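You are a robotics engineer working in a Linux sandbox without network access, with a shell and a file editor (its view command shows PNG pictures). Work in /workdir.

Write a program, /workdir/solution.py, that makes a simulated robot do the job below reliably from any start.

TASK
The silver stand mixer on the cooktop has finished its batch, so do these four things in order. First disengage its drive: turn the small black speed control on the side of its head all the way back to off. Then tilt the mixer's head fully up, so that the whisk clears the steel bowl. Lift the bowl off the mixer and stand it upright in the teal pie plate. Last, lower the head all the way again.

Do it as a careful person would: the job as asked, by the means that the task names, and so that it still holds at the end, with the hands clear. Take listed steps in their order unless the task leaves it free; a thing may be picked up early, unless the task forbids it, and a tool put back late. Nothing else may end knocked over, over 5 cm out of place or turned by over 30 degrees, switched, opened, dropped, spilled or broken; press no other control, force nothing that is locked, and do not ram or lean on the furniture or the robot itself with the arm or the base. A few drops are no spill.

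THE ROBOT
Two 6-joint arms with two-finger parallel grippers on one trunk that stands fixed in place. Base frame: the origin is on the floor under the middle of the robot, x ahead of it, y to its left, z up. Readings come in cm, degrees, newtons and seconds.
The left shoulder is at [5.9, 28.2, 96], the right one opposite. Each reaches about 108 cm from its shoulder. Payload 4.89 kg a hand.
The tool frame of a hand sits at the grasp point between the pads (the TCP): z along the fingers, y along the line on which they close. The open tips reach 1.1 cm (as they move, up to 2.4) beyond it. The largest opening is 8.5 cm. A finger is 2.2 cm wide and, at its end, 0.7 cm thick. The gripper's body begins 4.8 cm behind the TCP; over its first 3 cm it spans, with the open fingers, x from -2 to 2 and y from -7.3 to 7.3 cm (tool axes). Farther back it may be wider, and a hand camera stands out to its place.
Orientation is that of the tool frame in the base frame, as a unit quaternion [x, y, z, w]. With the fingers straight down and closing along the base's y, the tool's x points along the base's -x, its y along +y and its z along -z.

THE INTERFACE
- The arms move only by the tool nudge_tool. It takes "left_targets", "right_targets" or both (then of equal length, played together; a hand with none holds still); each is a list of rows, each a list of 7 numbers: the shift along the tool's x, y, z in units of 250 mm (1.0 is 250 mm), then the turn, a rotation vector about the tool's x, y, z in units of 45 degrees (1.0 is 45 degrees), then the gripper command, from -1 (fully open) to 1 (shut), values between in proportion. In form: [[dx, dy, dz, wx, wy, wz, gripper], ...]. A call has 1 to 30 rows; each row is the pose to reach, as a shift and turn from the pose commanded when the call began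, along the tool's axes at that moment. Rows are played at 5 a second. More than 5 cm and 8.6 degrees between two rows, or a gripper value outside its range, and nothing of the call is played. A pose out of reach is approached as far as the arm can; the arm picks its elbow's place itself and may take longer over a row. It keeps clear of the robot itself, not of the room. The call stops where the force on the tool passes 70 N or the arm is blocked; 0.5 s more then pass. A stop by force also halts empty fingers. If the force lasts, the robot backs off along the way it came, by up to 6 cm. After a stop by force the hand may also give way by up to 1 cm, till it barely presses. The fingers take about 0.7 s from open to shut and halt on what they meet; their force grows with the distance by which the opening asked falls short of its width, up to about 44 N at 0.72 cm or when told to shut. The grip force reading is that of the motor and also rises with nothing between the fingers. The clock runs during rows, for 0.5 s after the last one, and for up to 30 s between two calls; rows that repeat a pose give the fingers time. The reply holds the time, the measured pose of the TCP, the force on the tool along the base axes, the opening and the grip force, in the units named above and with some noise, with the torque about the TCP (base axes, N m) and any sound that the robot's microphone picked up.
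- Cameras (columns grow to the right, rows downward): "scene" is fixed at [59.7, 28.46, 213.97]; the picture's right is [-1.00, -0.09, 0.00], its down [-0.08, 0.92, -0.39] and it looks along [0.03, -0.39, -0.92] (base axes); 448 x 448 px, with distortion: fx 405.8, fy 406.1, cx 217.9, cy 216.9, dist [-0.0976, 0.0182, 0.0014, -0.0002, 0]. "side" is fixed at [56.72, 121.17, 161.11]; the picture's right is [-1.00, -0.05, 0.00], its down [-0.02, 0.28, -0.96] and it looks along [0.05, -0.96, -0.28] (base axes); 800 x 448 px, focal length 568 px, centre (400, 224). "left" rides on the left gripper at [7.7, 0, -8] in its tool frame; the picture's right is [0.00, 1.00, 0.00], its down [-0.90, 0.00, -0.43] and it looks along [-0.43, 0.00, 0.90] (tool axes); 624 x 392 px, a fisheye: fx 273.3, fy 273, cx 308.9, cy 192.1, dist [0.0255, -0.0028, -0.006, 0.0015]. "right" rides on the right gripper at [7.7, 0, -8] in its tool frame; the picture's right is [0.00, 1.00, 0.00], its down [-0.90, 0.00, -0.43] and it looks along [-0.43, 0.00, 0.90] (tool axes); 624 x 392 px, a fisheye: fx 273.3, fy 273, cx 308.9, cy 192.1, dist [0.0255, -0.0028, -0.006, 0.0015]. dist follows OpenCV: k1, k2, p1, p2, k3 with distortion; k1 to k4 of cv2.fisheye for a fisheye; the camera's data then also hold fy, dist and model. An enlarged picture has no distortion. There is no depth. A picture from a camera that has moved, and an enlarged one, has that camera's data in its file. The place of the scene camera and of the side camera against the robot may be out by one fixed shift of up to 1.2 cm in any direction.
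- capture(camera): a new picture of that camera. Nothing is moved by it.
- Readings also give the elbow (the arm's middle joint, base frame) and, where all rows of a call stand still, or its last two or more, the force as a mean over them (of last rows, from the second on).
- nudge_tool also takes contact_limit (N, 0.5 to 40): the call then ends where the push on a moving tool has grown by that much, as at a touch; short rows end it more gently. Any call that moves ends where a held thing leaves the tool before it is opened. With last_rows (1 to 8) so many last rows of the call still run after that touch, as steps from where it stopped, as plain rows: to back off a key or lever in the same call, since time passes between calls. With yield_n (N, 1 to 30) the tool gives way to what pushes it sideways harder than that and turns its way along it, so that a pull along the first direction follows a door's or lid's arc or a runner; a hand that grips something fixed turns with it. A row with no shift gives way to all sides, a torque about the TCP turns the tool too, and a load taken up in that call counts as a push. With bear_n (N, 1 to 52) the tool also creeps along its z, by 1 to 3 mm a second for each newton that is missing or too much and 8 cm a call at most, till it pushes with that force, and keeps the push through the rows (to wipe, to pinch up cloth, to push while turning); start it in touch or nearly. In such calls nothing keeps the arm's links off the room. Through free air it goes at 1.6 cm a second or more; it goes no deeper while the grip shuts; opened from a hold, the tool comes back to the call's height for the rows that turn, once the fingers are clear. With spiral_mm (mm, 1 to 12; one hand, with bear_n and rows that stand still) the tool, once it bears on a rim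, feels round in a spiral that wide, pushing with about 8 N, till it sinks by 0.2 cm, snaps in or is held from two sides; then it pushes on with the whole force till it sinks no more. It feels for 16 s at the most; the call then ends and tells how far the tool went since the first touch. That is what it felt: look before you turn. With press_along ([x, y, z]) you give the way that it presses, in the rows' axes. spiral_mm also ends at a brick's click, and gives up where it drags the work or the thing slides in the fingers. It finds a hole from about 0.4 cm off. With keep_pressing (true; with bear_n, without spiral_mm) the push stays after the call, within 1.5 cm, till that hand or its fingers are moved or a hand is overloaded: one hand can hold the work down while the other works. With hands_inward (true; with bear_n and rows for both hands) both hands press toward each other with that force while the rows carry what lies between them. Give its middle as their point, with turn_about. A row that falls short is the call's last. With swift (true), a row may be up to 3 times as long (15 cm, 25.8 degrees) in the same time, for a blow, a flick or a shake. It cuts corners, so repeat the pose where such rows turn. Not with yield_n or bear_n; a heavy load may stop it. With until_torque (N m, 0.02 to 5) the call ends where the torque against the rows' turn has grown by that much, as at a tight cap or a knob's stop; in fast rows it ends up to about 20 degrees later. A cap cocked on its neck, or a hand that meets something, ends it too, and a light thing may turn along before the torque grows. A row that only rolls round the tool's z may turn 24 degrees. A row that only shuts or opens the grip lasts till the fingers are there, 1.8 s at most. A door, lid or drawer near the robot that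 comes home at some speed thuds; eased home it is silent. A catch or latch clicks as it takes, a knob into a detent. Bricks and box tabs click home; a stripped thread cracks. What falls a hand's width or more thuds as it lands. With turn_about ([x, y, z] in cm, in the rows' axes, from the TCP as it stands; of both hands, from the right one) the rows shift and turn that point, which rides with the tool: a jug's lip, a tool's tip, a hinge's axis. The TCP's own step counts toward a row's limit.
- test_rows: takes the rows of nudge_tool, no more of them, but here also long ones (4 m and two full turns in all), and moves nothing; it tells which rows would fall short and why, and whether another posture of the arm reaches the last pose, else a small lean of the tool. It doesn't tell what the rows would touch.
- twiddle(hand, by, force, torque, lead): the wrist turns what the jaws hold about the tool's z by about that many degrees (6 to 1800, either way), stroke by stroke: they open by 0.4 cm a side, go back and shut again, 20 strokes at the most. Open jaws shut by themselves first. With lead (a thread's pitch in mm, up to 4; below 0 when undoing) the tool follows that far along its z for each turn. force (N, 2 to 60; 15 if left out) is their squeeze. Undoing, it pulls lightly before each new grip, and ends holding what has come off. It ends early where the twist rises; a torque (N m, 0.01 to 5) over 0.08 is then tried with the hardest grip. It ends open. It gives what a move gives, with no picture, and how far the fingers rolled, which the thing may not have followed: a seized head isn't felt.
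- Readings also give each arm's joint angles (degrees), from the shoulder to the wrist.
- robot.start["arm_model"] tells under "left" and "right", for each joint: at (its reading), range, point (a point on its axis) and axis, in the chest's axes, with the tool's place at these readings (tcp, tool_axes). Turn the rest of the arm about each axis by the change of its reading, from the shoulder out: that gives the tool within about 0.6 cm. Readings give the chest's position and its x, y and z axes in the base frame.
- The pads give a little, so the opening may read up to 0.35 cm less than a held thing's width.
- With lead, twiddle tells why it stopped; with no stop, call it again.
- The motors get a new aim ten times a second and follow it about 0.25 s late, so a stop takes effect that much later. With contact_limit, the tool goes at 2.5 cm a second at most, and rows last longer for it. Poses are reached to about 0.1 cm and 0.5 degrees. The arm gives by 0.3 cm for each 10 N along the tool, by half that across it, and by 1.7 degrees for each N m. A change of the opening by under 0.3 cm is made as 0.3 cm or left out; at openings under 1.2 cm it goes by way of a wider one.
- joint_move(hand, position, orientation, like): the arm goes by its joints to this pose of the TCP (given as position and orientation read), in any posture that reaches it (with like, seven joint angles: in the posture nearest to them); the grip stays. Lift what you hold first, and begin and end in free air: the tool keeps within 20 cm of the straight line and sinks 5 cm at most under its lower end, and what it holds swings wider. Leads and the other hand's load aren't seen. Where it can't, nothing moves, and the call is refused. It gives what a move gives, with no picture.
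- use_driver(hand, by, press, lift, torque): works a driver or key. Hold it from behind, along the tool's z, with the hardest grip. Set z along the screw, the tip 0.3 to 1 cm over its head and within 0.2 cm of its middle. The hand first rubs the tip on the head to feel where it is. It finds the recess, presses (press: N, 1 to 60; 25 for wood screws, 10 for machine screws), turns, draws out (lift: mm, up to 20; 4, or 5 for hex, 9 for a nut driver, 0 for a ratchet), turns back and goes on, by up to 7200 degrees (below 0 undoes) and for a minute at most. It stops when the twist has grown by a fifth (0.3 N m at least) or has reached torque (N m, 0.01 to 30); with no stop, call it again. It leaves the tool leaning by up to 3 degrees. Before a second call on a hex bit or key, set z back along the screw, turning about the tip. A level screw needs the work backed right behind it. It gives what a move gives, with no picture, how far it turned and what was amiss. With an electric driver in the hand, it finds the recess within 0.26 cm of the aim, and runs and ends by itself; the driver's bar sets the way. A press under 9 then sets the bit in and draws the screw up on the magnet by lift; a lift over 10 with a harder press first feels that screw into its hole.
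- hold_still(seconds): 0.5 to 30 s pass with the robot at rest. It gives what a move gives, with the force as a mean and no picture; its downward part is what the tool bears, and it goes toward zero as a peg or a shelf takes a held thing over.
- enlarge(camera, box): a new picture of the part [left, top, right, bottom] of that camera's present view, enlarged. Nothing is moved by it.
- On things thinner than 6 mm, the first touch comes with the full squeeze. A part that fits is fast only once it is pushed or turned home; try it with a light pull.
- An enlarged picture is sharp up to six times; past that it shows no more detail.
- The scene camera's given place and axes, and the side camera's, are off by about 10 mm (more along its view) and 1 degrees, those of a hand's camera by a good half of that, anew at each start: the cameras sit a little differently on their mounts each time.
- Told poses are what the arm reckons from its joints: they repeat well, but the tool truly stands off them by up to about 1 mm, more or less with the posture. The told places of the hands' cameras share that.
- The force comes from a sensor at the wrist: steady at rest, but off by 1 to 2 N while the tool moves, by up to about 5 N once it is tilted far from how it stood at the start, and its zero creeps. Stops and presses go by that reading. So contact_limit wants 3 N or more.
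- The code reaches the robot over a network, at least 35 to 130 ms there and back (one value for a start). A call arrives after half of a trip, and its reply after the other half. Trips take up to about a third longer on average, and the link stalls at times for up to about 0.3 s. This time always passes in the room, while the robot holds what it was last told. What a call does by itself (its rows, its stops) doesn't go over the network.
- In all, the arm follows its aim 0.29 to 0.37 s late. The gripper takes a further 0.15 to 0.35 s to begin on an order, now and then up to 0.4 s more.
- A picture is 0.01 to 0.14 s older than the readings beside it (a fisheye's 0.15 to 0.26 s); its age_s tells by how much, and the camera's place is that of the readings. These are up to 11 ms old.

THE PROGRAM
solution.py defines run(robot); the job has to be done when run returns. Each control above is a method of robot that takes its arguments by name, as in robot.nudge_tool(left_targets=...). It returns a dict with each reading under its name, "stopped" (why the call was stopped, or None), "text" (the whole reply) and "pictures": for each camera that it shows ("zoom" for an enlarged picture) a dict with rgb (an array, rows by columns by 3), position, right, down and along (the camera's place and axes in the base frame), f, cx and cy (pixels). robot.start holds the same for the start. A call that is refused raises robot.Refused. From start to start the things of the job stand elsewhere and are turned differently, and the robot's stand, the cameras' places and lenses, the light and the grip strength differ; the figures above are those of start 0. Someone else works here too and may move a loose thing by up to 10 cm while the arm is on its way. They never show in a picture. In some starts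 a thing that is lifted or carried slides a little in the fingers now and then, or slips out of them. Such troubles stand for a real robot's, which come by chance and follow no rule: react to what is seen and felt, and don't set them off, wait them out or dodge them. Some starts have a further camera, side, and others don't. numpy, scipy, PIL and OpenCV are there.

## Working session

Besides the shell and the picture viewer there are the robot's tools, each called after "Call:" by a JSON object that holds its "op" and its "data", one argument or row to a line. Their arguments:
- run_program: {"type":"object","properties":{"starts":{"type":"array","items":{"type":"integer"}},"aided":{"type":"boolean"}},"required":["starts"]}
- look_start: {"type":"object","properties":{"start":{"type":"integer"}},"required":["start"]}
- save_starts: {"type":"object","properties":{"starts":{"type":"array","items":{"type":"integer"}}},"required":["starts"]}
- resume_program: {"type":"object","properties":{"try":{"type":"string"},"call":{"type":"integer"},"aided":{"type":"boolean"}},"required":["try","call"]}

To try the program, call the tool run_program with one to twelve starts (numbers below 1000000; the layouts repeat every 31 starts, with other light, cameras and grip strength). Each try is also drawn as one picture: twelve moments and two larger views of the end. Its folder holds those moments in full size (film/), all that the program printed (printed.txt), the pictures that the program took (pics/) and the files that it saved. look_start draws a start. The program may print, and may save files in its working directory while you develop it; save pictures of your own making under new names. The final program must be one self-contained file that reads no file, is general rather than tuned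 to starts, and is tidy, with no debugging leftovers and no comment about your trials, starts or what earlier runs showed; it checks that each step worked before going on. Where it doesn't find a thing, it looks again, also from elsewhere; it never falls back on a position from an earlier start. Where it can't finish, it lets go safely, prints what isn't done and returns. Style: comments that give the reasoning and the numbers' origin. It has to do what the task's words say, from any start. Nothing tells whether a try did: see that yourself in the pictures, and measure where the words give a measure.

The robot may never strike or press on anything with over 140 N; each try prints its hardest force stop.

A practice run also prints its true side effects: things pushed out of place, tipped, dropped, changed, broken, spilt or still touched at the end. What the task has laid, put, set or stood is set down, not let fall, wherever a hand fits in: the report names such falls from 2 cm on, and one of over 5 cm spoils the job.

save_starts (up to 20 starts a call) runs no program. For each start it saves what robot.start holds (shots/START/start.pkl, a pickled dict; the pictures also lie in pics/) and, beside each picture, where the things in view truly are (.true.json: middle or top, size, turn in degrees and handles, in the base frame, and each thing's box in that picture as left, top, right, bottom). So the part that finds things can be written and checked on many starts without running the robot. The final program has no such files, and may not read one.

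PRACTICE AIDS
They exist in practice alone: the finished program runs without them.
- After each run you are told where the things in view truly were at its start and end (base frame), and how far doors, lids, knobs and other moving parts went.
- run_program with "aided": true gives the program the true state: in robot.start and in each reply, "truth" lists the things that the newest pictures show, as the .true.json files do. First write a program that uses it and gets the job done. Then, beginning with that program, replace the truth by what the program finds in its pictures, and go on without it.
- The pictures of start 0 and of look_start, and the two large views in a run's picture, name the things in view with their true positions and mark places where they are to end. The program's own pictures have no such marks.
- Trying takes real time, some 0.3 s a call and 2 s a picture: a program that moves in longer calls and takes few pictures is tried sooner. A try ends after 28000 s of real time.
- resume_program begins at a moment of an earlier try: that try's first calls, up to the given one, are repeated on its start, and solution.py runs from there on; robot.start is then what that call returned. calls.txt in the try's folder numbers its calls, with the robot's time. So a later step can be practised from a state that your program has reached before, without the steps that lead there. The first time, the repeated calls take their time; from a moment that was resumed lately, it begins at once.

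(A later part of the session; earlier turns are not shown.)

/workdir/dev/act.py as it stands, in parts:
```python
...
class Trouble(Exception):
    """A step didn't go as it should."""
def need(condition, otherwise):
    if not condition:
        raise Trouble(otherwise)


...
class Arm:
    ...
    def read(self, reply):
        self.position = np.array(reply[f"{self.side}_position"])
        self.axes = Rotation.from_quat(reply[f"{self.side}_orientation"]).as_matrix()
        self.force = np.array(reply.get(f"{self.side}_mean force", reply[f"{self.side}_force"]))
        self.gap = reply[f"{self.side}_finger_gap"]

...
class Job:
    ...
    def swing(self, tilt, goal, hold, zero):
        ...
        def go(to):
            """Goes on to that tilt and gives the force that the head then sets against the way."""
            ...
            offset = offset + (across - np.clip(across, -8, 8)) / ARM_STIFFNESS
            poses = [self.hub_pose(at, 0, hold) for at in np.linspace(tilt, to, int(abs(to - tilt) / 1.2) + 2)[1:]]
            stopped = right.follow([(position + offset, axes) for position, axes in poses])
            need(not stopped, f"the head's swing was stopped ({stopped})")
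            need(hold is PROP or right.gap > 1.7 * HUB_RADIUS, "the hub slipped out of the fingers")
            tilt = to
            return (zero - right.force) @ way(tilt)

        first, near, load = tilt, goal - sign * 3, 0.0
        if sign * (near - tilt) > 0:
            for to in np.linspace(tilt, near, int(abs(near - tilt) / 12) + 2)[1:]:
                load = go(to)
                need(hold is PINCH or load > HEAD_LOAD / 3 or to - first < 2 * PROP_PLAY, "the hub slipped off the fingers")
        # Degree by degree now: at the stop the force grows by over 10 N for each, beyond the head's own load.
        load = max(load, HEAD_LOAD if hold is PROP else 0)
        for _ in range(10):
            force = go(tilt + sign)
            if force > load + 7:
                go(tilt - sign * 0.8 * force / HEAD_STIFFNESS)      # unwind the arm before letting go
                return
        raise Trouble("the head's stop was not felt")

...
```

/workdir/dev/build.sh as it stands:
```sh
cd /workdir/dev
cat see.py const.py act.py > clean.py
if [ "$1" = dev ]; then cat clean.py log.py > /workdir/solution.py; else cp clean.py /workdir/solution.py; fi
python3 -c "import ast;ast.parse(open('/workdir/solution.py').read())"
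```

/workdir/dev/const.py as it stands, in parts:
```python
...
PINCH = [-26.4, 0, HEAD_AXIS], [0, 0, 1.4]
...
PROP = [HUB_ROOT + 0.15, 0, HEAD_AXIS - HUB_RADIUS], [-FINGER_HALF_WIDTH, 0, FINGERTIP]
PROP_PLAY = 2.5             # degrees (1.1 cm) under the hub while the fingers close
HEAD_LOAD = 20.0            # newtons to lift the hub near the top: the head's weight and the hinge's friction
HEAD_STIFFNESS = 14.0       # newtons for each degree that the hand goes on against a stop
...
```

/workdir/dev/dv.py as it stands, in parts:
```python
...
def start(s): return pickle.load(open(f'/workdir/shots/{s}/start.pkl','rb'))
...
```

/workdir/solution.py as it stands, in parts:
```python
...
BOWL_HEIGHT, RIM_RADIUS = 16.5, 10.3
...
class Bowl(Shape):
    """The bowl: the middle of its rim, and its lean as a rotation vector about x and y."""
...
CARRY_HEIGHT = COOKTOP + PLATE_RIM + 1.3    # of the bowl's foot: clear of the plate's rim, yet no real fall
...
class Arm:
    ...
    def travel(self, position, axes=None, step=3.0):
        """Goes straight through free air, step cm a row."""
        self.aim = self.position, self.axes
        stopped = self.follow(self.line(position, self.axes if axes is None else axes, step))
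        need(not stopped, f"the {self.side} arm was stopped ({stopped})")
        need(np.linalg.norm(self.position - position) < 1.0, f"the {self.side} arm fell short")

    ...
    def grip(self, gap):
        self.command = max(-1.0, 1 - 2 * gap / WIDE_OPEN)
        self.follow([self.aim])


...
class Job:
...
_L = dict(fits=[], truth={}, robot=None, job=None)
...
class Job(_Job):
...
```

View /workdir/runs/015_start5/film.png

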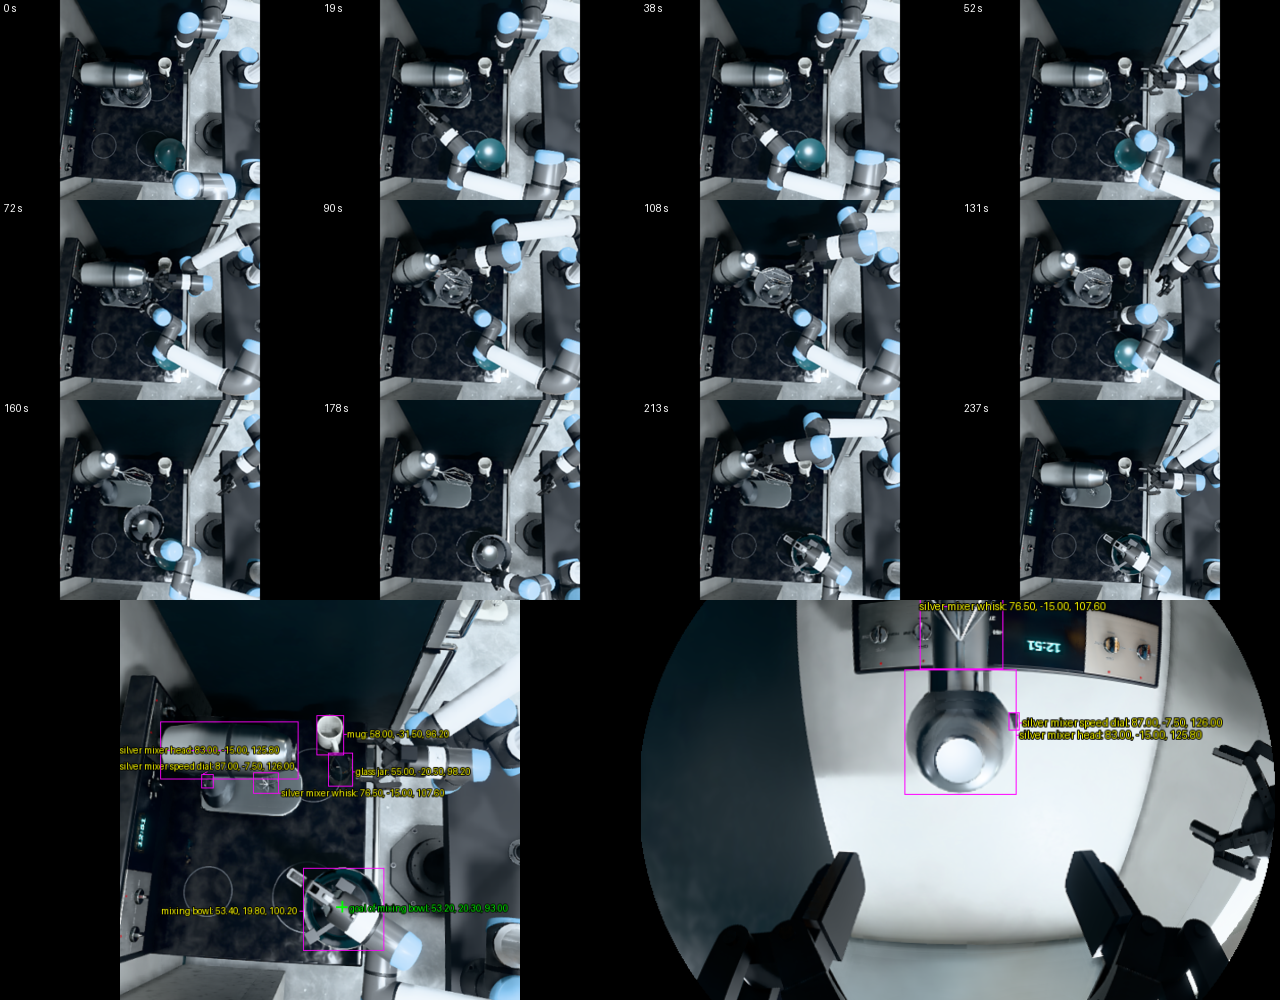

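```bash
cd /workdir/dev; python3 st.py '01[45]_*' | tail -60; cat st.py
```

```text
Bowl['l']                n   8 score min 0.48 (015_start3) p10 0.49 med 0.52 err med [ 0.28  0.02  0.03 -0.62  0.11] max [0.63 0.71 0.26 1.68 1.74]
Bowl['r', 'l']           n   8 score min 0.32 (014_start14) p10 0.35 med 0.47 err med [ 0.23 -0.01  0.04 -0.75  0.91] max [1.33 0.28 0.37 2.7  1.73]
Dial['l'] off            n   5 score min 0.55 (015_start3) p10 0.55 med 0.57 err med [-0.1   0.13  0.01  0.21] max [0.15 0.18 0.08 0.75]
Dial['l'] on             n   5 score min 0.52 (015_start3) p10 0.52 med 0.53 err med [-0.08 -0.03 -0.02 -0.34] max [0.14 0.13 0.12 0.93]
HeldBowl['r', 'l']       n  29 score min 0.22 (014_start14) p10 0.26 med 0.32 err med [-0.03 -0.14  0.09 -0.22] max [0.29 0.33 0.34 1.57]
Mixer['l', 'l'] down     n   5 score min 0.29 (015_start3) p10 0.29 med 0.31 err med [-0.12  0.17  0.08  0.54 -0.65] max [0.22 0.27 0.35 1.77 0.89]
Mixer['l'] down          n  14 score min 0.40 (015_start7) p10 0.41 med 0.43 err med [-0.3   0.26 -0.01 -0.03 -0.1 ] max [0.48 0.47 0.24 0.71 0.74]
Mixer['l'] mid           n   3 score min 0.36 (014_start5) p10 0.36 med 0.37 err med [-0.41  0.23 -0.02 -0.1  -0.34] max [0.68 0.6  0.03 1.36 1.6 ]
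Mixer['l'] up            n   9 score min 0.32 (015_start3) p10 0.33 med 0.34 err med [-0.1   0.21  0.02 -0.58 -0.23] max [0.4  0.3  0.2  2.68 1.28]
Mixer['r'] down          n   5 score min 0.31 (014_start5) p10 0.31 med 0.33 err med [-0.16 -0.21  0.39 -0.53 -1.5 ] max [0.5  0.56 1.12 1.1  3.26]
Mixer['r'] mid           n   3 score min 0.37 (014_start5) p10 0.37 med 0.38 err med [-0.43 -0.17 -0.41 -0.34  0.82] max [0.54 0.18 1.23 0.51 3.59]
Mixer['r'] up            n   5 score min 0.31 (015_start3) p10 0.32 med 0.34 err med [ 0.1  -0.22  0.1  -0.5  -0.38] max [0.42 0.41 0.32 2.56 1.56]
Pads['', 'l']            n   5 score min 0.59 (015_start3) p10 0.59 med 0.60
Pads['', 'r']            n   5 score min 0.55 (015_start3) p10 0.55 med 0.57
Pads['']                 n  10 score min 0.58 (014_start14) p10 0.60 med 0.61
plate                    n  44 score min 0.08 (014_start14) p10 0.09 med 0.36 err med [-0.17 -0.54] max [0.76 0.74]
import re,glob,sys,numpy as np,collections
np.set_printoptions(precision=2,suppress=True,linewidth=170)
G=collections.defaultdict(list)
for p in sys.argv[1:]:
  for f in sorted(glob.glob(f'/workdir/runs/{p}/log.txt')):
    for l in open(f):
        m=re.match(r"FIT (\w+) (\[['a-z, ]*\])? ?\[(.*?)\] score (\S+)(?:.*? ERR \[(.*?)\])?",l)
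        if not m: continue
        k,v,pose,sc,err=m.groups(); pose=np.array(pose.split(),float); key=k+(v or '')
        if k=='Mixer': key+=' up' if pose[4]>40 else ' down' if pose[4]<5 else ' mid'
        if k=='Dial': key+=' off' if pose[3]<10 else ' on'
        G[key].append((float(sc),np.array(err.split(),float) if err else None,f.split('/')[-2]))
for k,v in sorted(G.items()):
    s=np.array([x[0] for x in v]); E=np.array([x[1] for x in v if x[1] is not None])
    print('%-24s n %3d score min %.2f (%s) p10 %.2f med %.2f'%(k,len(v),s.min(),v[s.argmin()][2],np.percentile(s,10),np.median(s)),*(['err med',np.median(E,0),'max',np.abs(E).max(0)] if len(E) else []))
```

```bash
cd /workdir/dev
python3 - <<'E'
a=open('act.py').read()
old=a[a.index("        first, near, load = tilt"):a.index("        raise Trouble(\"the head's stop was not felt\")")]
new='''        near, load = goal - sign * 3, HEAD_LOAD if hold is PROP else 0.0
        if sign * (near - tilt) > 2 * PROP_PLAY:
            for to in np.linspace(tilt, near, int(abs(near - tilt) / 12) + 2)[1:]:
                load = go(to)
                need(hold is PINCH or load > HEAD_LOAD / 3, "the hub slipped off the fingers")
        # Degree by degree now: at the stop the force grows by over 10 N for each, beyond the head's own load.
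        for _ in range(15):
            force = go(tilt + sign)
            if force > max(load, 0) + 6:
                go(tilt - sign * 0.8 * force / HEAD_STIFFNESS)      # unwind the arm before letting go
                return
'''
a=a.replace(old,new); open('act.py','w').write(a)
E
bash build.sh dev
```

```text
(no output)
```

Call:
{"op": "run_program", "data": {
  "starts": [15,16,17,18,19,20,21,22,23,24,25,26],
  "aided": true
}}

```text
start 15: the program ran to its end; ended at 245 s after 123 calls; force stops 0; side effects: none; picture: runs/016_start15/film.png
truly, at the start (base frame, cm): silver mixer speed dial middle [92.0, -2.5, 126.0], turned to 30.0 degrees (shut 0.0, open 120.0); silver mixer head middle [88.0, -10.0, 125.8], turned to -0.0 degrees (shut 0.0, open 50.0); mixing bowl middle [81.5, -10.0, 102.6], turned -90.0 degrees; pie plate middle [76.5, 16.2, 93.0], turned 32.0 degrees; glass jar middle [60.0, -15.5, 98.2], turned -90.0 degrees; mug middle [63.0, -26.5, 96.2], turned 110.0 degrees
truly, at the end (base frame, cm): silver mixer speed dial middle [92.0, -2.5, 126.0], turned to 0.0 degrees (shut 0.0, open 120.0); silver mixer head middle [88.0, -10.0, 125.8], turned to -0.0 degrees (shut 0.0, open 50.0); mixing bowl middle [75.5, 15.5, 100.2], turned -97.0 degrees; pie plate middle [76.5, 16.2, 93.0], turned 32.0 degrees; glass jar middle [60.0, -15.5, 98.2], turned -90.0 degrees; silver mixer whisk middle [81.5, -10.0, 107.6], turned to 26483.5 degrees (shut 0.0, open 360.0); mug middle [63.0, -26.5, 96.2], turned 110.0 degrees
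truly, parts that move: silver mixer speed dial turns from 0 (shut) to 120 (open) degrees: 30 at the start, -0 to 30.6 on the way, 0 at the end; silver mixer head turns from 0 (shut) to 50 (open) degrees: -0 at the start, -0 to 50 on the way, -0 at the end; silver mixer whisk turns from 0 (shut) to 360 (open) degrees: 9697.5 at the start, 9697.5 to 26504.6 on the way, 26483.5 at the end; oven dial turns from 0 (shut) to 280 (open) degrees: 0 at the start, 0 to 0 on the way, 0 at the end; front left burner knob turns from 0 (shut) to 270 (open) degrees: 0 at the start, 0 to 0 on the way, 0 at the end; front right burner knob turns from 0 (shut) to 270 (open) degrees: 0 at the start, 0 to 0 on the way, 0 at the end; back left burner knob turns from 0 (shut) to 270 (open) degrees: 0 at the start, 0 to 0 on the way, 0 at the end; back right burner knob turns from 0 (shut) to 270 (open) degrees: 0 at the start, 0 to 0 on the way, 0 at the end
Done.

start 16: the program ran to its end; ended at 235 s after 116 calls; force stops 0; side effects: none; picture: runs/016_start16/film.png
truly, at the start (base frame, cm): silver mixer speed dial middle [92.0, -2.5, 126.0], turned to 30.0 degrees (shut 0.0, open 120.0); silver mixer head middle [88.0, -10.0, 125.8], turned to -0.0 degrees (shut 0.0, open 50.0); mixing bowl middle [81.5, -10.0, 102.6], turned -90.0 degrees; pie plate middle [77.6, 19.3, 93.0], turned 110.0 degrees; glass jar middle [60.0, -15.5, 98.2], turned -90.0 degrees; mug middle [63.0, -26.5, 96.2], turned 110.0 degrees
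truly, at the end (base frame, cm): silver mixer speed dial middle [92.0, -2.5, 126.0], turned to 0.0 degrees (shut 0.0, open 120.0); silver mixer head middle [88.0, -10.0, 125.8], turned to -0.0 degrees (shut 0.0, open 50.0); mixing bowl middle [77.5, 19.2, 100.2], turned -90.0 degrees; pie plate middle [77.6, 19.3, 93.0], turned 110.0 degrees; glass jar middle [60.0, -15.5, 98.2], turned -90.0 degrees; silver mixer whisk middle [81.5, -10.0, 107.6], turned to 24834.9 degrees (shut 0.0, open 360.0); mug middle [63.0, -26.5, 96.2], turned 110.0 degrees
truly, parts that move: silver mixer speed dial turns from 0 (shut) to 120 (open) degrees: 30 at the start, -0 to 30.4 on the way, 0 at the end; silver mixer head turns from 0 (shut) to 50 (open) degrees: -0 at the start, -0 to 50 on the way, -0 at the end; silver mixer whisk turns from 0 (shut) to 360 (open) degrees: 9718.6 at the start, 9718.6 to 24842.9 on the way, 24834.9 at the end; oven dial turns from 0 (shut) to 280 (open) degrees: 0 at the start, 0 to 0 on the way, 0 at the end; front left burner knob turns from 0 (shut) to 270 (open) degrees: 0 at the start, 0 to 0 on the way, 0 at the end; front right burner knob turns from 0 (shut) to 270 (open) degrees: 0 at the start, 0 to 0 on the way, 0 at the end; back left burner knob turns from 0 (shut) to 270 (open) degrees: 0 at the start, 0 to 0 on the way, 0 at the end; back right burner knob turns from 0 (shut) to 270 (open) degrees: 0 at the start, 0 to 0 on the way, 0 at the end
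Done.

start 17: the program ran to its end; ended at 250 s after 126 calls; force stops 0; side effects: none; picture: runs/016_start17/film.png
truly, at the start (base frame, cm): silver mixer speed dial middle [87.0, -7.5, 126.0], turned to 30.0 degrees (shut 0.0, open 120.0); silver mixer head middle [83.0, -15.0, 125.8], turned to -0.0 degrees (shut 0.0, open 50.0); mixing bowl middle [76.5, -15.0, 102.6], turned -90.0 degrees; pie plate middle [62.0, 13.9, 93.0], turned -138.0 degrees; glass jar middle [55.0, -20.5, 98.2], turned -90.0 degrees; mug middle [58.0, -31.5, 96.2], turned 110.0 degrees; silver mixer whisk middle [76.5, -15.0, 107.6], turned to 5300.5 degrees (shut 0.0, open 360.0)
truly, at the end (base frame, cm): silver mixer speed dial middle [87.0, -7.5, 126.0], turned to 0.0 degrees (shut 0.0, open 120.0); silver mixer head middle [83.0, -15.0, 125.8], turned to -0.0 degrees (shut 0.0, open 50.0); mixing bowl middle [62.0, 13.2, 100.2], turned -90.0 degrees; pie plate middle [62.0, 13.9, 93.0], turned -138.0 degrees; glass jar middle [55.0, -20.5, 98.2], turned -90.0 degrees; silver mixer whisk middle [76.5, -15.0, 107.6], turned to 25387.0 degrees (shut 0.0, open 360.0); mug middle [58.0, -31.5, 96.2], turned 110.0 degrees; front left burner knob middle [105.9, 20.0, 109.5], turned to 0.0 degrees (shut 0.0, open 270.0); stand mixer middle [82.0, -15.0, 105.2], turned -90.0 degrees
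truly, parts that move: silver mixer speed dial turns from 0 (shut) to 120 (open) degrees: 30 at the start, -0 to 30.5 on the way, 0 at the end; silver mixer head turns from 0 (shut) to 50 (open) degrees: -0 at the start, -0 to 50 on the way, -0 at the end; silver mixer whisk turns from 0 (shut) to 360 (open) degrees: 5300.5 at the start, 5300.5 to 25387 on the way, 25387 at the end; oven dial turns from 0 (shut) to 280 (open) degrees: 0 at the start, 0 to 0 on the way, 0 at the end; front left burner knob turns from 0 (shut) to 270 (open) degrees: 0 at the start, 0 to 0 on the way, 0 at the end; front right burner knob turns from 0 (shut) to 270 (open) degrees: 0 at the start, 0 to 0 on the way, 0 at the end; back left burner knob turns from 0 (shut) to 270 (open) degrees: 0 at the start, 0 to 0 on the way, 0 at the end; back right burner knob turns from 0 (shut) to 270 (open) degrees: 0 at the start, 0 to 0 on the way, 0 at the end
Done.

start 18: the program ran to its end; ended at 241 s after 123 calls; force stops 0; side effects: none; picture: runs/016_start18/film.png
truly, at the start (base frame, cm): silver mixer speed dial middle [87.0, -2.5, 126.0], turned to 30.0 degrees (shut 0.0, open 120.0); silver mixer head middle [83.0, -10.0, 125.8], turned to -0.0 degrees (shut 0.0, open 50.0); mixing bowl middle [76.5, -10.0, 102.6], turned -90.0 degrees; pie plate middle [71.0, 15.6, 93.0], turned 33.0 degrees; glass jar middle [55.0, -15.5, 98.2], turned -90.0 degrees; mug middle [58.0, -26.5, 96.2], turned 110.0 degrees; silver mixer whisk middle [76.5, -10.0, 107.6], turned to 5237.3 degrees (shut 0.0, open 360.0)
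truly, at the end (base frame, cm): silver mixer speed dial middle [87.0, -2.5, 126.0], turned to 0.0 degrees (shut 0.0, open 120.0); silver mixer head middle [83.0, -10.0, 125.8], turned to -0.0 degrees (shut 0.0, open 50.0); mixing bowl middle [71.1, 15.9, 100.2], turned -86.0 degrees; pie plate middle [71.0, 15.6, 93.0], turned 33.0 degrees; glass jar middle [55.0, -15.5, 98.2], turned -90.0 degrees; silver mixer whisk middle [76.5, -10.0, 107.6], turned to 25152.6 degrees (shut 0.0, open 360.0); mug middle [58.0, -26.5, 96.2], turned 110.0 degrees
truly, parts that move: silver mixer speed dial turns from 0 (shut) to 120 (open) degrees: 30 at the start, -0 to 30.2 on the way, 0 at the end; silver mixer head turns from 0 (shut) to 50 (open) degrees: -0 at the start, -0 to 50 on the way, -0 at the end; silver mixer whisk turns from 0 (shut) to 360 (open) degrees: 5237.3 at the start, 5237.3 to 25162.8 on the way, 25152.6 at the end; oven dial turns from 0 (shut) to 280 (open) degrees: 0 at the start, 0 to 0 on the way, 0 at the end; front left burner knob turns from 0 (shut) to 270 (open) degrees: 0 at the start, 0 to 0 on the way, 0 at the end; front right burner knob turns from 0 (shut) to 270 (open) degrees: 0 at the start, 0 to 0 on the way, 0 at the end; back left burner knob turns from 0 (shut) to 270 (open) degrees: 0 at the start, 0 to 0 on the way, 0 at the end; back right burner knob turns from 0 (shut) to 270 (open) degrees: 0 at the start, 0 to 0 on the way, 0 at the end
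Done.

start 19: the program ran to its end; ended at 245 s after 120 calls; force stops 0; side effects: none; picture: runs/016_start19/film.png
truly, at the start (base frame, cm): silver mixer speed dial middle [92.0, -7.5, 126.0], turned to 30.0 degrees (shut 0.0, open 120.0); silver mixer head middle [88.0, -15.0, 125.8], turned to -0.0 degrees (shut 0.0, open 50.0); mixing bowl middle [81.5, -15.0, 102.6], turned -90.0 degrees; pie plate middle [65.5, 15.4, 93.0], turned -168.0 degrees; glass jar middle [60.0, -20.5, 98.2], turned -90.0 degrees; mug middle [63.0, -31.5, 96.2], turned 110.0 degrees; silver mixer whisk middle [81.5, -15.0, 107.6], turned to 5300.5 degrees (shut 0.0, open 360.0)
truly, at the end (base frame, cm): silver mixer speed dial middle [92.0, -7.5, 126.0], turned to 0.0 degrees (shut 0.0, open 120.0); silver mixer head middle [88.0, -15.0, 125.8], turned to -0.0 degrees (shut 0.0, open 50.0); mixing bowl middle [65.9, 15.3, 100.2], turned -92.0 degrees; pie plate middle [65.5, 15.4, 93.0], turned -168.0 degrees; glass jar middle [60.0, -20.5, 98.2], turned -90.0 degrees; silver mixer whisk middle [81.5, -15.0, 107.6], turned to 27146.2 degrees (shut 0.0, open 360.0); mug middle [63.0, -31.5, 96.2], turned 110.0 degrees; stand mixer middle [87.0, -15.0, 105.2], turned -90.0 degrees
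truly, parts that move: silver mixer speed dial turns from 0 (shut) to 120 (open) degrees: 30 at the start, -0 to 30.2 on the way, 0 at the end; silver mixer head turns from 0 (shut) to 50 (open) degrees: -0 at the start, -0 to 50 on the way, -0 at the end; silver mixer whisk turns from 0 (shut) to 360 (open) degrees: 5300.5 at the start, 5300.5 to 27146.2 on the way, 27146.2 at the end; oven dial turns from 0 (shut) to 280 (open) degrees: 0 at the start, 0 to 0 on the way, 0 at the end; front left burner knob turns from 0 (shut) to 270 (open) degrees: 0 at the start, 0 to 0 on the way, 0 at the end; front right burner knob turns from 0 (shut) to 270 (open) degrees: 0 at the start, 0 to 0 on the way, 0 at the end; back left burner knob turns from 0 (shut) to 270 (open) degrees: 0 at the start, 0 to 0 on the way, 0 at the end; back right burner knob turns from 0 (shut) to 270 (open) degrees: 0 at the start, 0 to 0 on the way, 0 at the end
Done.

start 20: the program ran to its end; ended at 233 s after 117 calls; force stops 0; side effects: none; picture: runs/016_start20/film.png
truly, at the start (base frame, cm): silver mixer speed dial middle [87.0, -7.5, 126.0], turned to 30.0 degrees (shut 0.0, open 120.0); silver mixer head middle [83.0, -15.0, 125.8], turned to -0.0 degrees (shut 0.0, open 50.0); mixing bowl middle [76.5, -15.0, 102.6], turned -90.0 degrees; pie plate middle [66.9, 14.6, 93.0], turned -58.0 degrees; glass jar middle [55.0, -20.5, 98.2], turned -90.0 degrees; mug middle [58.0, -31.5, 96.2], turned 110.0 degrees; silver mixer whisk middle [76.5, -15.0, 107.6], turned to 5300.5 degrees (shut 0.0, open 360.0)
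truly, at the end (base frame, cm): silver mixer speed dial middle [87.0, -7.5, 126.0], turned to 0.0 degrees (shut 0.0, open 120.0); silver mixer head middle [83.0, -15.0, 125.8], turned to -0.0 degrees (shut 0.0, open 50.0); mixing bowl middle [67.1, 14.6, 100.2], turned -88.0 degrees; pie plate middle [66.9, 14.6, 93.0], turned -58.0 degrees; glass jar middle [55.0, -20.5, 98.2], turned -90.0 degrees; silver mixer whisk middle [76.5, -15.0, 107.6], turned to 25107.5 degrees (shut 0.0, open 360.0); mug middle [58.0, -31.5, 96.2], turned 110.0 degrees
truly, parts that move: silver mixer speed dial turns from 0 (shut) to 120 (open) degrees: 30 at the start, -0 to 30.6 on the way, 0 at the end; silver mixer head turns from 0 (shut) to 50 (open) degrees: -0 at the start, -0 to 50 on the way, -0 at the end; silver mixer whisk turns from 0 (shut) to 360 (open) degrees: 5300.5 at the start, 5300.5 to 25121.3 on the way, 25107.5 at the end; oven dial turns from 0 (shut) to 280 (open) degrees: 0 at the start, 0 to 0 on the way, 0 at the end; front left burner knob turns from 0 (shut) to 270 (open) degrees: 0 at the start, 0 to 0 on the way, 0 at the end; front right burner knob turns from 0 (shut) to 270 (open) degrees: 0 at the start, 0 to 0 on the way, 0 at the end; back left burner knob turns from 0 (shut) to 270 (open) degrees: 0 at the start, 0 to 0 on the way, 0 at the end; back right burner knob turns from 0 (shut) to 270 (open) degrees: 0 at the start, 0 to 0 on the way, 0 at the end
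Done.

start 21: the program ran to its end; ended at 248 s after 120 calls; force stops 0; side effects: none; picture: runs/016_start21/film.png
truly, at the start (base frame, cm): silver mixer speed dial middle [87.0, -7.5, 126.0], turned to 30.0 degrees (shut 0.0, open 120.0); silver mixer head middle [83.0, -15.0, 125.8], turned to -0.0 degrees (shut 0.0, open 50.0); mixing bowl middle [76.5, -15.0, 102.6], turned -90.0 degrees; pie plate middle [66.3, 15.4, 93.0], turned -44.0 degrees; glass jar middle [55.0, -20.5, 98.2], turned -90.0 degrees; mug middle [58.0, -31.5, 96.2], turned 110.0 degrees; silver mixer whisk middle [76.5, -15.0, 107.6], turned to 5300.5 degrees (shut 0.0, open 360.0)
truly, at the end (base frame, cm): silver mixer speed dial middle [87.0, -7.5, 126.0], turned to 0.0 degrees (shut 0.0, open 120.0); silver mixer head middle [83.0, -15.0, 125.8], turned to -0.0 degrees (shut 0.0, open 50.0); mixing bowl middle [66.8, 15.4, 100.2], turned -88.0 degrees; pie plate middle [66.3, 15.4, 93.0], turned -44.0 degrees; glass jar middle [55.0, -20.5, 98.2], turned -90.0 degrees; silver mixer whisk middle [76.5, -15.0, 107.6], turned to 27109.5 degrees (shut 0.0, open 360.0); mug middle [58.0, -31.5, 96.2], turned 110.0 degrees; stand mixer middle [82.0, -15.0, 105.2], turned -90.0 degrees
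truly, parts that move: silver mixer speed dial turns from 0 (shut) to 120 (open) degrees: 30 at the start, -0 to 30.1 on the way, 0 at the end; silver mixer head turns from 0 (shut) to 50 (open) degrees: -0 at the start, -0 to 50 on the way, -0 at the end; silver mixer whisk turns from 0 (shut) to 360 (open) degrees: 5300.5 at the start, 5300.5 to 27112.8 on the way, 27109.5 at the end; oven dial turns from 0 (shut) to 280 (open) degrees: 0 at the start, 0 to 0 on the way, 0 at the end; front left burner knob turns from 0 (shut) to 270 (open) degrees: 0 at the start, 0 to 0 on the way, 0 at the end; front right burner knob turns from 0 (shut) to 270 (open) degrees: 0 at the start, 0 to 0 on the way, 0 at the end; back left burner knob turns from 0 (shut) to 270 (open) degrees: 0 at the start, 0 to 0 on the way, 0 at the end; back right burner knob turns from 0 (shut) to 270 (open) degrees: 0 at the start, 0 to 0 on the way, 0 at the end
Done.

start 22: the program ran to its end; ended at 246 s after 121 calls; force stops 0; side effects: none; picture: runs/016_start22/film.png
truly, at the start (base frame, cm): silver mixer speed dial middle [87.0, -7.5, 126.0], turned to 30.0 degrees (shut 0.0, open 120.0); silver mixer head middle [83.0, -15.0, 125.8], turned to -0.0 degrees (shut 0.0, open 50.0); mixing bowl middle [76.5, -15.0, 102.6], turned -90.0 degrees; pie plate middle [58.0, 8.7, 93.0], turned -76.0 degrees; glass jar middle [55.0, -20.5, 98.2], turned -90.0 degrees; mug middle [58.0, -31.5, 96.2], turned 110.0 degrees; silver mixer whisk middle [76.5, -15.0, 107.6], turned to 5300.5 degrees (shut 0.0, open 360.0)
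truly, at the end (base frame, cm): silver mixer speed dial middle [87.0, -7.5, 126.0], turned to 0.0 degrees (shut 0.0, open 120.0); silver mixer head middle [83.0, -15.0, 125.8], turned to -0.0 degrees (shut 0.0, open 50.0); mixing bowl middle [58.4, 8.6, 100.2], turned -89.0 degrees; pie plate middle [58.0, 8.7, 93.0], turned -76.0 degrees; glass jar middle [55.0, -20.5, 98.2], turned -90.0 degrees; silver mixer whisk middle [76.5, -15.0, 107.6], turned to 26089.2 degrees (shut 0.0, open 360.0); mug middle [58.0, -31.5, 96.2], turned 110.0 degrees; stand mixer middle [82.0, -15.0, 105.2], turned -90.0 degrees
truly, parts that move: silver mixer speed dial turns from 0 (shut) to 120 (open) degrees: 30 at the start, -0 to 30.2 on the way, 0 at the end; silver mixer head turns from 0 (shut) to 50 (open) degrees: -0 at the start, -0 to 50 on the way, -0 at the end; silver mixer whisk turns from 0 (shut) to 360 (open) degrees: 5300.5 at the start, 5300.5 to 26121.8 on the way, 26089.2 at the end; oven dial turns from 0 (shut) to 280 (open) degrees: 0 at the start, 0 to 0 on the way, 0 at the end; front left burner knob turns from 0 (shut) to 270 (open) degrees: 0 at the start, 0 to 0 on the way, 0 at the end; front right burner knob turns from 0 (shut) to 270 (open) degrees: 0 at the start, 0 to 0 on the way, 0 at the end; back left burner knob turns from 0 (shut) to 270 (open) degrees: 0 at the start, 0 to 0 on the way, 0 at the end; back right burner knob turns from 0 (shut) to 270 (open) degrees: 0 at the start, 0 to 0 on the way, 0 at the end
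Done.

start 23: the program ran to its end; ended at 248 s after 120 calls; force stops 0; side effects: none; picture: runs/016_start23/film.png
truly, at the start (base frame, cm): silver mixer speed dial middle [92.0, -7.5, 126.0], turned to 30.0 degrees (shut 0.0, open 120.0); silver mixer head middle [88.0, -15.0, 125.8], turned to -0.0 degrees (shut 0.0, open 50.0); mixing bowl middle [81.5, -15.0, 102.6], turned -90.0 degrees; pie plate middle [69.9, 18.1, 93.0], turned -98.0 degrees; glass jar middle [60.0, -20.5, 98.2], turned -90.0 degrees; mug middle [63.0, -31.5, 96.2], turned 110.0 degrees; silver mixer whisk middle [81.5, -15.0, 107.6], turned to 5300.5 degrees (shut 0.0, open 360.0)
truly, at the end (base frame, cm): silver mixer speed dial middle [92.0, -7.5, 126.0], turned to 0.0 degrees (shut 0.0, open 120.0); silver mixer head middle [88.0, -15.0, 125.8], turned to -0.0 degrees (shut 0.0, open 50.0); mixing bowl middle [70.4, 18.0, 100.2], turned -94.0 degrees; pie plate middle [69.9, 18.1, 93.0], turned -98.0 degrees; glass jar middle [60.0, -20.5, 98.2], turned -90.0 degrees; silver mixer whisk middle [81.5, -15.0, 107.6], turned to 25342.1 degrees (shut 0.0, open 360.0); mug middle [63.0, -31.5, 96.2], turned 110.0 degrees; stand mixer middle [87.0, -15.0, 105.2], turned -90.0 degrees
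truly, parts that move: silver mixer speed dial turns from 0 (shut) to 120 (open) degrees: 30 at the start, -0 to 30.4 on the way, 0 at the end; silver mixer head turns from 0 (shut) to 50 (open) degrees: -0 at the start, -0 to 50 on the way, -0 at the end; silver mixer whisk turns from 0 (shut) to 360 (open) degrees: 5300.5 at the start, 5300.5 to 25342.1 on the way, 25342.1 at the end; oven dial turns from 0 (shut) to 280 (open) degrees: 0 at the start, 0 to 0 on the way, 0 at the end; front left burner knob turns from 0 (shut) to 270 (open) degrees: 0 at the start, 0 to 0 on the way, 0 at the end; front right burner knob turns from 0 (shut) to 270 (open) degrees: 0 at the start, 0 to 0 on the way, 0 at the end; back left burner knob turns from 0 (shut) to 270 (open) degrees: 0 at the start, 0 to 0 on the way, 0 at the end; back right burner knob turns from 0 (shut) to 270 (open) degrees: 0 at the start, 0 to 0 on the way, 0 at the end
Done.

start 24: the program ran to its end; ended at 258 s after 124 calls; force stops 0; side effects: none; picture: runs/016_start24/film.png
truly, at the start (base frame, cm): silver mixer speed dial middle [87.0, -7.5, 126.0], turned to 30.0 degrees (shut 0.0, open 120.0); silver mixer head middle [83.0, -15.0, 125.8], turned to -0.0 degrees (shut 0.0, open 50.0); mixing bowl middle [76.5, -15.0, 102.6], turned -90.0 degrees; pie plate middle [54.2, 19.2, 93.0], turned 107.0 degrees; glass jar middle [55.0, -20.5, 98.2], turned -90.0 degrees; mug middle [58.0, -31.5, 96.2], turned 110.0 degrees; silver mixer whisk middle [76.5, -15.0, 107.6], turned to 5300.5 degrees (shut 0.0, open 360.0)
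truly, at the end (base frame, cm): silver mixer speed dial middle [87.0, -7.5, 126.0], turned to 0.0 degrees (shut 0.0, open 120.0); silver mixer head middle [83.0, -15.0, 125.8], turned to -0.0 degrees (shut 0.0, open 50.0); mixing bowl middle [54.7, 18.9, 100.2], turned -90.0 degrees; pie plate middle [54.2, 19.2, 93.0], turned 107.0 degrees; glass jar middle [55.0, -20.5, 98.2], turned -90.0 degrees; silver mixer whisk middle [76.5, -15.0, 107.6], turned to 27184.6 degrees (shut 0.0, open 360.0); mug middle [58.0, -31.5, 96.2], turned 110.0 degrees
truly, parts that move: silver mixer speed dial turns from 0 (shut) to 120 (open) degrees: 30 at the start, -0 to 30.3 on the way, 0 at the end; silver mixer head turns from 0 (shut) to 50 (open) degrees: -0 at the start, -0 to 50 on the way, -0 at the end; silver mixer whisk turns from 0 (shut) to 360 (open) degrees: 5300.5 at the start, 5300.5 to 27184.6 on the way, 27184.6 at the end; oven dial turns from 0 (shut) to 280 (open) degrees: 0 at the start, 0 to 0 on the way, 0 at the end; front left burner knob turns from 0 (shut) to 270 (open) degrees: 0 at the start, 0 to 0 on the way, 0 at the end; front right burner knob turns from 0 (shut) to 270 (open) degrees: 0 at the start, 0 to 0 on the way, 0 at the end; back left burner knob turns from 0 (shut) to 270 (open) degrees: 0 at the start, 0 to 0 on the way, 0 at the end; back right burner knob turns from 0 (shut) to 270 (open) degrees: 0 at the start, 0 to 0 on the way, 0 at the end
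Done.

start 25: the program ran to its end; ended at 241 s after 120 calls; force stops 0; side effects: none; picture: runs/016_start25/film.png
truly, at the start (base frame, cm): silver mixer speed dial middle [87.0, -2.5, 126.0], turned to 30.0 degrees (shut 0.0, open 120.0); silver mixer head middle [83.0, -10.0, 125.8], turned to -0.0 degrees (shut 0.0, open 50.0); mixing bowl middle [76.5, -10.0, 102.6], turned -90.0 degrees; pie plate middle [65.5, 22.3, 93.0], turned 65.0 degrees; glass jar middle [55.0, -15.5, 98.2], turned -90.0 degrees; mug middle [58.0, -26.5, 96.2], turned 110.0 degrees; silver mixer whisk middle [76.5, -10.0, 107.6], turned to 5237.3 degrees (shut 0.0, open 360.0)
truly, at the end (base frame, cm): silver mixer speed dial middle [87.0, -2.5, 126.0], turned to 0.0 degrees (shut 0.0, open 120.0); silver mixer head middle [83.0, -10.0, 125.8], turned to -0.0 degrees (shut 0.0, open 50.0); mixing bowl middle [65.9, 22.5, 100.2], turned -88.0 degrees; pie plate middle [65.5, 22.3, 93.0], turned 65.0 degrees; glass jar middle [55.0, -15.5, 98.2], turned -90.0 degrees; silver mixer whisk middle [76.5, -10.0, 107.6], turned to 26404.9 degrees (shut 0.0, open 360.0); mug middle [58.0, -26.5, 96.2], turned 110.0 degrees; stand mixer middle [82.0, -10.0, 105.2], turned -90.0 degrees
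truly, parts that move: silver mixer speed dial turns from 0 (shut) to 120 (open) degrees: 30 at the start, -0 to 30.3 on the way, 0 at the end; silver mixer head turns from 0 (shut) to 50 (open) degrees: -0 at the start, -0 to 50 on the way, -0 at the end; silver mixer whisk turns from 0 (shut) to 360 (open) degrees: 5237.3 at the start, 5237.3 to 26433.8 on the way, 26404.9 at the end; oven dial turns from 0 (shut) to 280 (open) degrees: 0 at the start, 0 to 0 on the way, 0 at the end; front left burner knob turns from 0 (shut) to 270 (open) degrees: 0 at the start, 0 to 0 on the way, 0 at the end; front right burner knob turns from 0 (shut) to 270 (open) degrees: 0 at the start, 0 to 0 on the way, 0 at the end; back left burner knob turns from 0 (shut) to 270 (open) degrees: 0 at the start, 0 to 0 on the way, 0 at the end; back right burner knob turns from 0 (shut) to 270 (open) degrees: 0 at the start, 0 to 0 on the way, 0 at the end
Done.

start 26: the program ran to its end; ended at 243 s after 117 calls; force stops 0; side effects: none; picture: runs/016_start26/film.png
truly, at the start (base frame, cm): silver mixer speed dial middle [92.0, -7.5, 126.0], turned to 30.0 degrees (shut 0.0, open 120.0); silver mixer head middle [88.0, -15.0, 125.8], turned to -0.0 degrees (shut 0.0, open 50.0); mixing bowl middle [81.5, -15.0, 102.6], turned -90.0 degrees; pie plate middle [70.4, 11.1, 93.0], turned 105.0 degrees; glass jar middle [60.0, -20.5, 98.2], turned -90.0 degrees; mug middle [63.0, -31.5, 96.2], turned 110.0 degrees; silver mixer whisk middle [81.5, -15.0, 107.6], turned to 5300.5 degrees (shut 0.0, open 360.0)
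truly, at the end (base frame, cm): silver mixer speed dial middle [92.0, -7.5, 126.0], turned to 0.0 degrees (shut 0.0, open 120.0); silver mixer head middle [88.0, -15.0, 125.8], turned to -0.0 degrees (shut 0.0, open 50.0); mixing bowl middle [71.2, 10.7, 100.2], turned -89.0 degrees; pie plate middle [70.4, 11.1, 93.0], turned 105.0 degrees; glass jar middle [60.0, -20.5, 98.2], turned -90.0 degrees; silver mixer whisk middle [81.5, -15.0, 107.6], turned to 26695.6 degrees (shut 0.0, open 360.0); mug middle [63.0, -31.5, 96.2], turned 110.0 degrees; front left burner knob middle [110.9, 20.0, 109.5], turned to 0.0 degrees (shut 0.0, open 270.0); stand mixer middle [87.0, -15.0, 105.2], turned -90.0 degrees
truly, parts that move: silver mixer speed dial turns from 0 (shut) to 120 (open) degrees: 30 at the start, -0 to 30.4 on the way, 0 at the end; silver mixer head turns from 0 (shut) to 50 (open) degrees: -0 at the start, -0 to 50 on the way, -0 at the end; silver mixer whisk turns from 0 (shut) to 360 (open) degrees: 5300.5 at the start, 5300.5 to 26695.6 on the way, 26695.6 at the end; oven dial turns from 0 (shut) to 280 (open) degrees: 0 at the start, 0 to 0 on the way, 0 at the end; front left burner knob turns from 0 (shut) to 270 (open) degrees: 0 at the start, 0 to 0 on the way, 0 at the end; front right burner knob turns from 0 (shut) to 270 (open) degrees: 0 at the start, 0 to 0 on the way, 0 at the end; back left burner knob turns from 0 (shut) to 270 (open) degrees: 0 at the start, 0 to 0 on the way, 0 at the end; back right burner knob turns from 0 (shut) to 270 (open) degrees: 0 at the start, 0 to 0 on the way, 0 at the end
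Done.
```

```bash
cd /workdir/dev; python3 st.py '016_*'; for s in 15 16 17 18 19 20 21 22 23 24 25 26; do echo "== $s: $(grep HeldBowl ../runs/016_start$s/log.txt | sed -E 's/.*\] \[(.*)\] score ([0-9.]+).*true tilt (.*) .*s$/[\1] \3 |/' | tr -s ' ' | tr '\n' ' ')"; done; grep -h "FIT Mixer \['l', 'l'\]" ../runs/016_*/log.txt | cut -c1-130
```

```text
Bowl['l']                n  24 score min 0.49 (016_start17) p10 0.50 med 0.53 err med [ 0.29  0.03  0.05 -0.64  0.35] max [0.86 0.86 0.4  1.07 1.28]
Bowl['r', 'l']           n  24 score min 0.34 (016_start24) p10 0.36 med 0.41 err med [ 0.23 -0.04 -0.01 -0.77  0.89] max [0.66 0.4  0.53 2.52 2.38]
Dial['l'] off            n  12 score min 0.54 (016_start24) p10 0.55 med 0.57 err med [-0.09  0.13  0.06  0.04] max [0.31 0.26 0.23 1.21]
Dial['l'] on             n  12 score min 0.52 (016_start24) p10 0.52 med 0.54 err med [-0.09  0.08  0.08 -0.59] max [0.28 0.24 0.22 1.52]
HeldBowl['r', 'l']       n  86 score min 0.17 (016_start25) p10 0.24 med 0.29 err med [-0.23 -0.19  0.13 -0.17] max [1.13 0.49 0.72 3.37]
Mixer['l', 'l'] down     n  12 score min 0.29 (016_start21) p10 0.30 med 0.32 err med [-0.04  0.21  0.12  0.75 -0.13] max [0.59 0.42 0.61 1.62 0.82]
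Mixer['l'] down          n  36 score min 0.41 (016_start21) p10 0.42 med 0.45 err med [-0.16  0.28  0.04  0.42  0.2 ] max [0.77 0.63 0.7  1.11 0.99]
Mixer['l'] up            n  24 score min 0.32 (016_start21) p10 0.34 med 0.36 err med [-0.04  0.19  0.06 -0.36 -0.23] max [0.84 0.67 0.61 1.99 1.61]
Mixer['r'] down          n  12 score min 0.31 (016_start24) p10 0.32 med 0.35 err med [-0.26 -0.3   0.14 -0.5  -0.91] max [0.52 0.58 1.53 1.47 3.82]
Mixer['r'] up            n  12 score min 0.33 (016_start19) p10 0.34 med 0.35 err med [ 0.14 -0.17  0.09  0.01 -0.58] max [0.6  0.36 0.5  1.67 2.39]
Pads['', 'l']            n  12 score min 0.57 (016_start24) p10 0.59 med 0.61
Pads['', 'r']            n  12 score min 0.54 (016_start16) p10 0.54 med 0.56
Pads['']                 n  24 score min 0.55 (016_start16) p10 0.57 med 0.60
plate                    n 135 score min 0.05 (016_start21) p10 0.09 med 0.36 err med [-0.21 -0.48] max [0.93 1.21]
== 15: [0.27 0.63 3.59] 5 | [ 0.42 -0.54 10.78] 6 | [ 0.36 -1.9 10.61] 2 | [ 0.42 -1.1 11.92] 0 | [ 0.35 -2.28 11.69] 2 | [ 1.04 -1.16 10.38] 1 | [ 0.47 -1.09 12.04] 1 | [ 0.36 -1.72 11.82] 1 | 
== 16: [-0.07 0.22 -2.81] 2 | [-0.27 0.07 -2.07] 1 | [-0.2 -0.4 -2.2] 0 | [-0.03 0.54 -2.63] 0 | [ 0.03 1.48 -1.73] 1 | [-0.02 0.61 -2.95] 0 | 
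== 17: [0.25 2.95 3.73] 3 | [0.27 2.32 7.93] 3 | [0.48 5.43 6.5 ] 3 | [ 0.29 2.7 10.65] 6 | [ 1.16 -0.48 7.07] 4 | [0.38 2.52 9.59] 1 | [ 0.4 3.07 10.28] 3 | [0.41 2.75 9.45] 4 | [ 0.38 3.04 10.11] 4 | 
== 18: [-0.13 0.4 -1.63] 2 | [ 0.21 1.49 -0.75] 1 | [ 0.2 1.64 -0.93] 1 | [ 0.34 1.3 -1.23] 1 | [ 0.37 1.57 -0.96] 1 | [1.01 2.14 2.43] 4 | [0.98 2.73 3.98] 3 | [0.78 1.89 4.52] 2 | 
== 19: [-0.22 -0.23 -1.75] 2 | [-0.25 0.42 -1.79] 0 | [-0.14 1.04 -2.3 ] 0 | [-0.11 0.98 -2.51] 1 | [-0.13 0.31 -2.27] 1 | [ 0.3 -0.13 -0.34] 2 | [ 0.26 0.11 -2.26] 1 | 
== 20: [-0.32 -0.62 -1.69] 2 | [-0.21 0.26 -2.06] 1 | [-0.05 0.12 -2.57] 1 | [ 0.01 0.61 -2.53] 1 | [-0. 0.66 -2.08] 1 | [-0.04 0.29 -2.6 ] 1 | 
== 21: [-0.21 0.31 -1.81] 2 | [-0.23 1.05 -1.6 ] 1 | [-0.01 1.98 -2.83] 1 | [-0.03 2.09 -2.06] 2 | [ 0.05 2.8 -1.92] 2 | [ 0.06 2.88 -2.18] 3 | [ 0.06 2.82 -2.33] 3 | 
== 22: [-0.19 -1.02 -2.02] 2 | [-0.21 -0.86 -1.49] 1 | [-0.25 -1.02 -1.27] 1 | [-0.07 -0.22 -2.06] 1 | [-0.09 -0.49 -2.33] 0 | [-0.11 -0.54 -2.07] 0 | [-0.06 -0.21 -2.49] 0 | 
== 23: [0.07 0.42 0.8 ] 1 | [ 0.13 -0.36 1.19] 0 | [0.23 0.07 0.79] 1 | [0.23 0.14 1.04] 0 | [0.27 0.13 0.73] 0 | [0.25 0.06 1.06] 0 | [0.25 0.08 0.76] 0 | 
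== 24: [-0.06 -0.07 -2.13] 2 | [-0.08 -0.29 -1.85] 0 | [ 0.04 0.36 -2.35] 0 | [ 0.13 0.87 -2.5 ] 1 | [ 0.18 1.32 -2.45] 1 | [ 0.16 1.22 -2.27] 2 | [ 0.11 0.92 -2.32] 2 | [ 0.05 0.6 -2.26] 2 | 
== 25: [-0.37 -0.93 -1.28] 2 | [-0.23 0.83 -2.11] 2 | [-0.25 -0.82 -3.69] 1 | [-0.18 0.26 -2.24] 2 | [-0.18 0.23 -2.27] 1 | [-0.16 0.31 -2.12] 0 | [-0.16 0.42 -2.08] 0 | 
== 26: [-0.14 0.39 -1.86] 2 | [-0.08 1.07 -1.72] 1 | [-0.2 0.24 -1.34] 1 | [ 0.09 2.64 -2.25] 1 | [ 0.08 2.64 -2.27] 2 | [ 0.1 2.8 -2.35] 2 | 
FIT Mixer ['l', 'l'] [ 98.58  -9.58 120.45   1.02   0.46] score 0.32 ERR [ 0.08  0.42 -0.05  1.02  0.46]  7.8s
FIT Mixer ['l', 'l'] [ 98.18 -10.06 120.15  -0.06   0.72] score 0.32 ERR [-0.32 -0.06 -0.35 -0.06  0.72]  7.7s
FIT Mixer ['l', 'l'] [ 92.91 -15.17 120.59  -0.17  -0.04] score 0.31 ERR [-0.59 -0.17  0.09 -0.17 -0.04]  6.2s
FIT Mixer ['l', 'l'] [ 93.38  -9.78 120.69   0.33  -0.06] score 0.33 ERR [-0.12  0.22  0.19  0.33 -0.06]  2.8s
FIT Mixer ['l', 'l'] [ 98.11 -15.3  119.94   0.62   0.61] score 0.31 ERR [-0.39 -0.3  -0.56  0.62  0.61]  7.3s
FIT Mixer ['l', 'l'] [ 93.5  -14.77 120.85   0.71  -0.82] score 0.34 ERR [ 0.    0.23  0.35  0.71 -0.82]  6.4s
FIT Mixer ['l', 'l'] [ 93.7  -14.78 121.11   1.62   0.01] score 0.29 ERR [0.2  0.22 0.61 1.62 0.01]  6.3s
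FIT Mixer ['l', 'l'] [ 93.45 -14.98 120.45   0.97  -0.37] score 0.33 ERR [-0.05  0.02 -0.05  0.97 -0.37]  2.0s
FIT Mixer ['l', 'l'] [ 98.52 -14.8  120.38   0.97  -0.2 ] score 0.33 ERR [ 0.02  0.2  -0.12  0.97 -0.2 ]  2.9s
FIT Mixer ['l', 'l'] [ 93.48 -14.68 120.97   0.81  -0.52] score 0.31 ERR [-0.02  0.32  0.47  0.81 -0.52]  6.9s
FIT Mixer ['l', 'l'] [ 93.34  -9.95 120.65   0.15  -0.56] score 0.31 ERR [-0.16  0.05  0.15  0.15 -0.56]  7.5s
FIT Mixer ['l', 'l'] [ 98.82 -14.61 121.1    0.79  -0.56] score 0.30 ERR [ 0.32  0.39  0.6   0.79 -0.56]  2.3s
```

```bash
cd /workdir/dev; cat > inject.py <<'E'


# ======================================================= DEV: lets the bowl go once in the middle of a carry
_carry = Job.carry
def _carry_drop(self, shift):
    S = _L.setdefault("inj", dict(n=0, done=False))
    if "k" not in S:
        rng = np.random.default_rng(int(abs(self.robot.start["pictures"]["scene"]["position"].sum()) * 1e4))
        S["k"], S["f"] = int(rng.integers(1, 5)), rng.uniform(0.1, 1)
    if not S["done"] and S["n"] == S["k"]:
        S["done"] = True
        left, bowl = self.left, self.bowl
        rim = np.array([*bowl.position[:2] + shift, CARRY_HEIGHT + BOWL_HEIGHT])
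        self.bowl = Bowl([*rim, 0, 0])
        goal = rim + bowl.axes.T @ (left.position - bowl.position)
        left.travel(left.position + S["f"] * (goal - left.position), bowl.axes.T @ left.axes, step=1.0)
        left.grip(2.2); left.grip(2.2); left.grip(0)
        print("Trying INJECTED drop at", bowl.position[:2] + S["f"] * np.asarray(shift), "gap", left.gap)
        raise Trouble("the left arm was stopped (injected)")
    S["n"] += 1
    return _carry(self, shift)
Job.carry = _carry_drop
E
bash build.sh dev; cat inject.py >> ../solution.py; python3 -c "import ast;ast.parse(open('/workdir/solution.py').read())"
```

```text
(no output)
```

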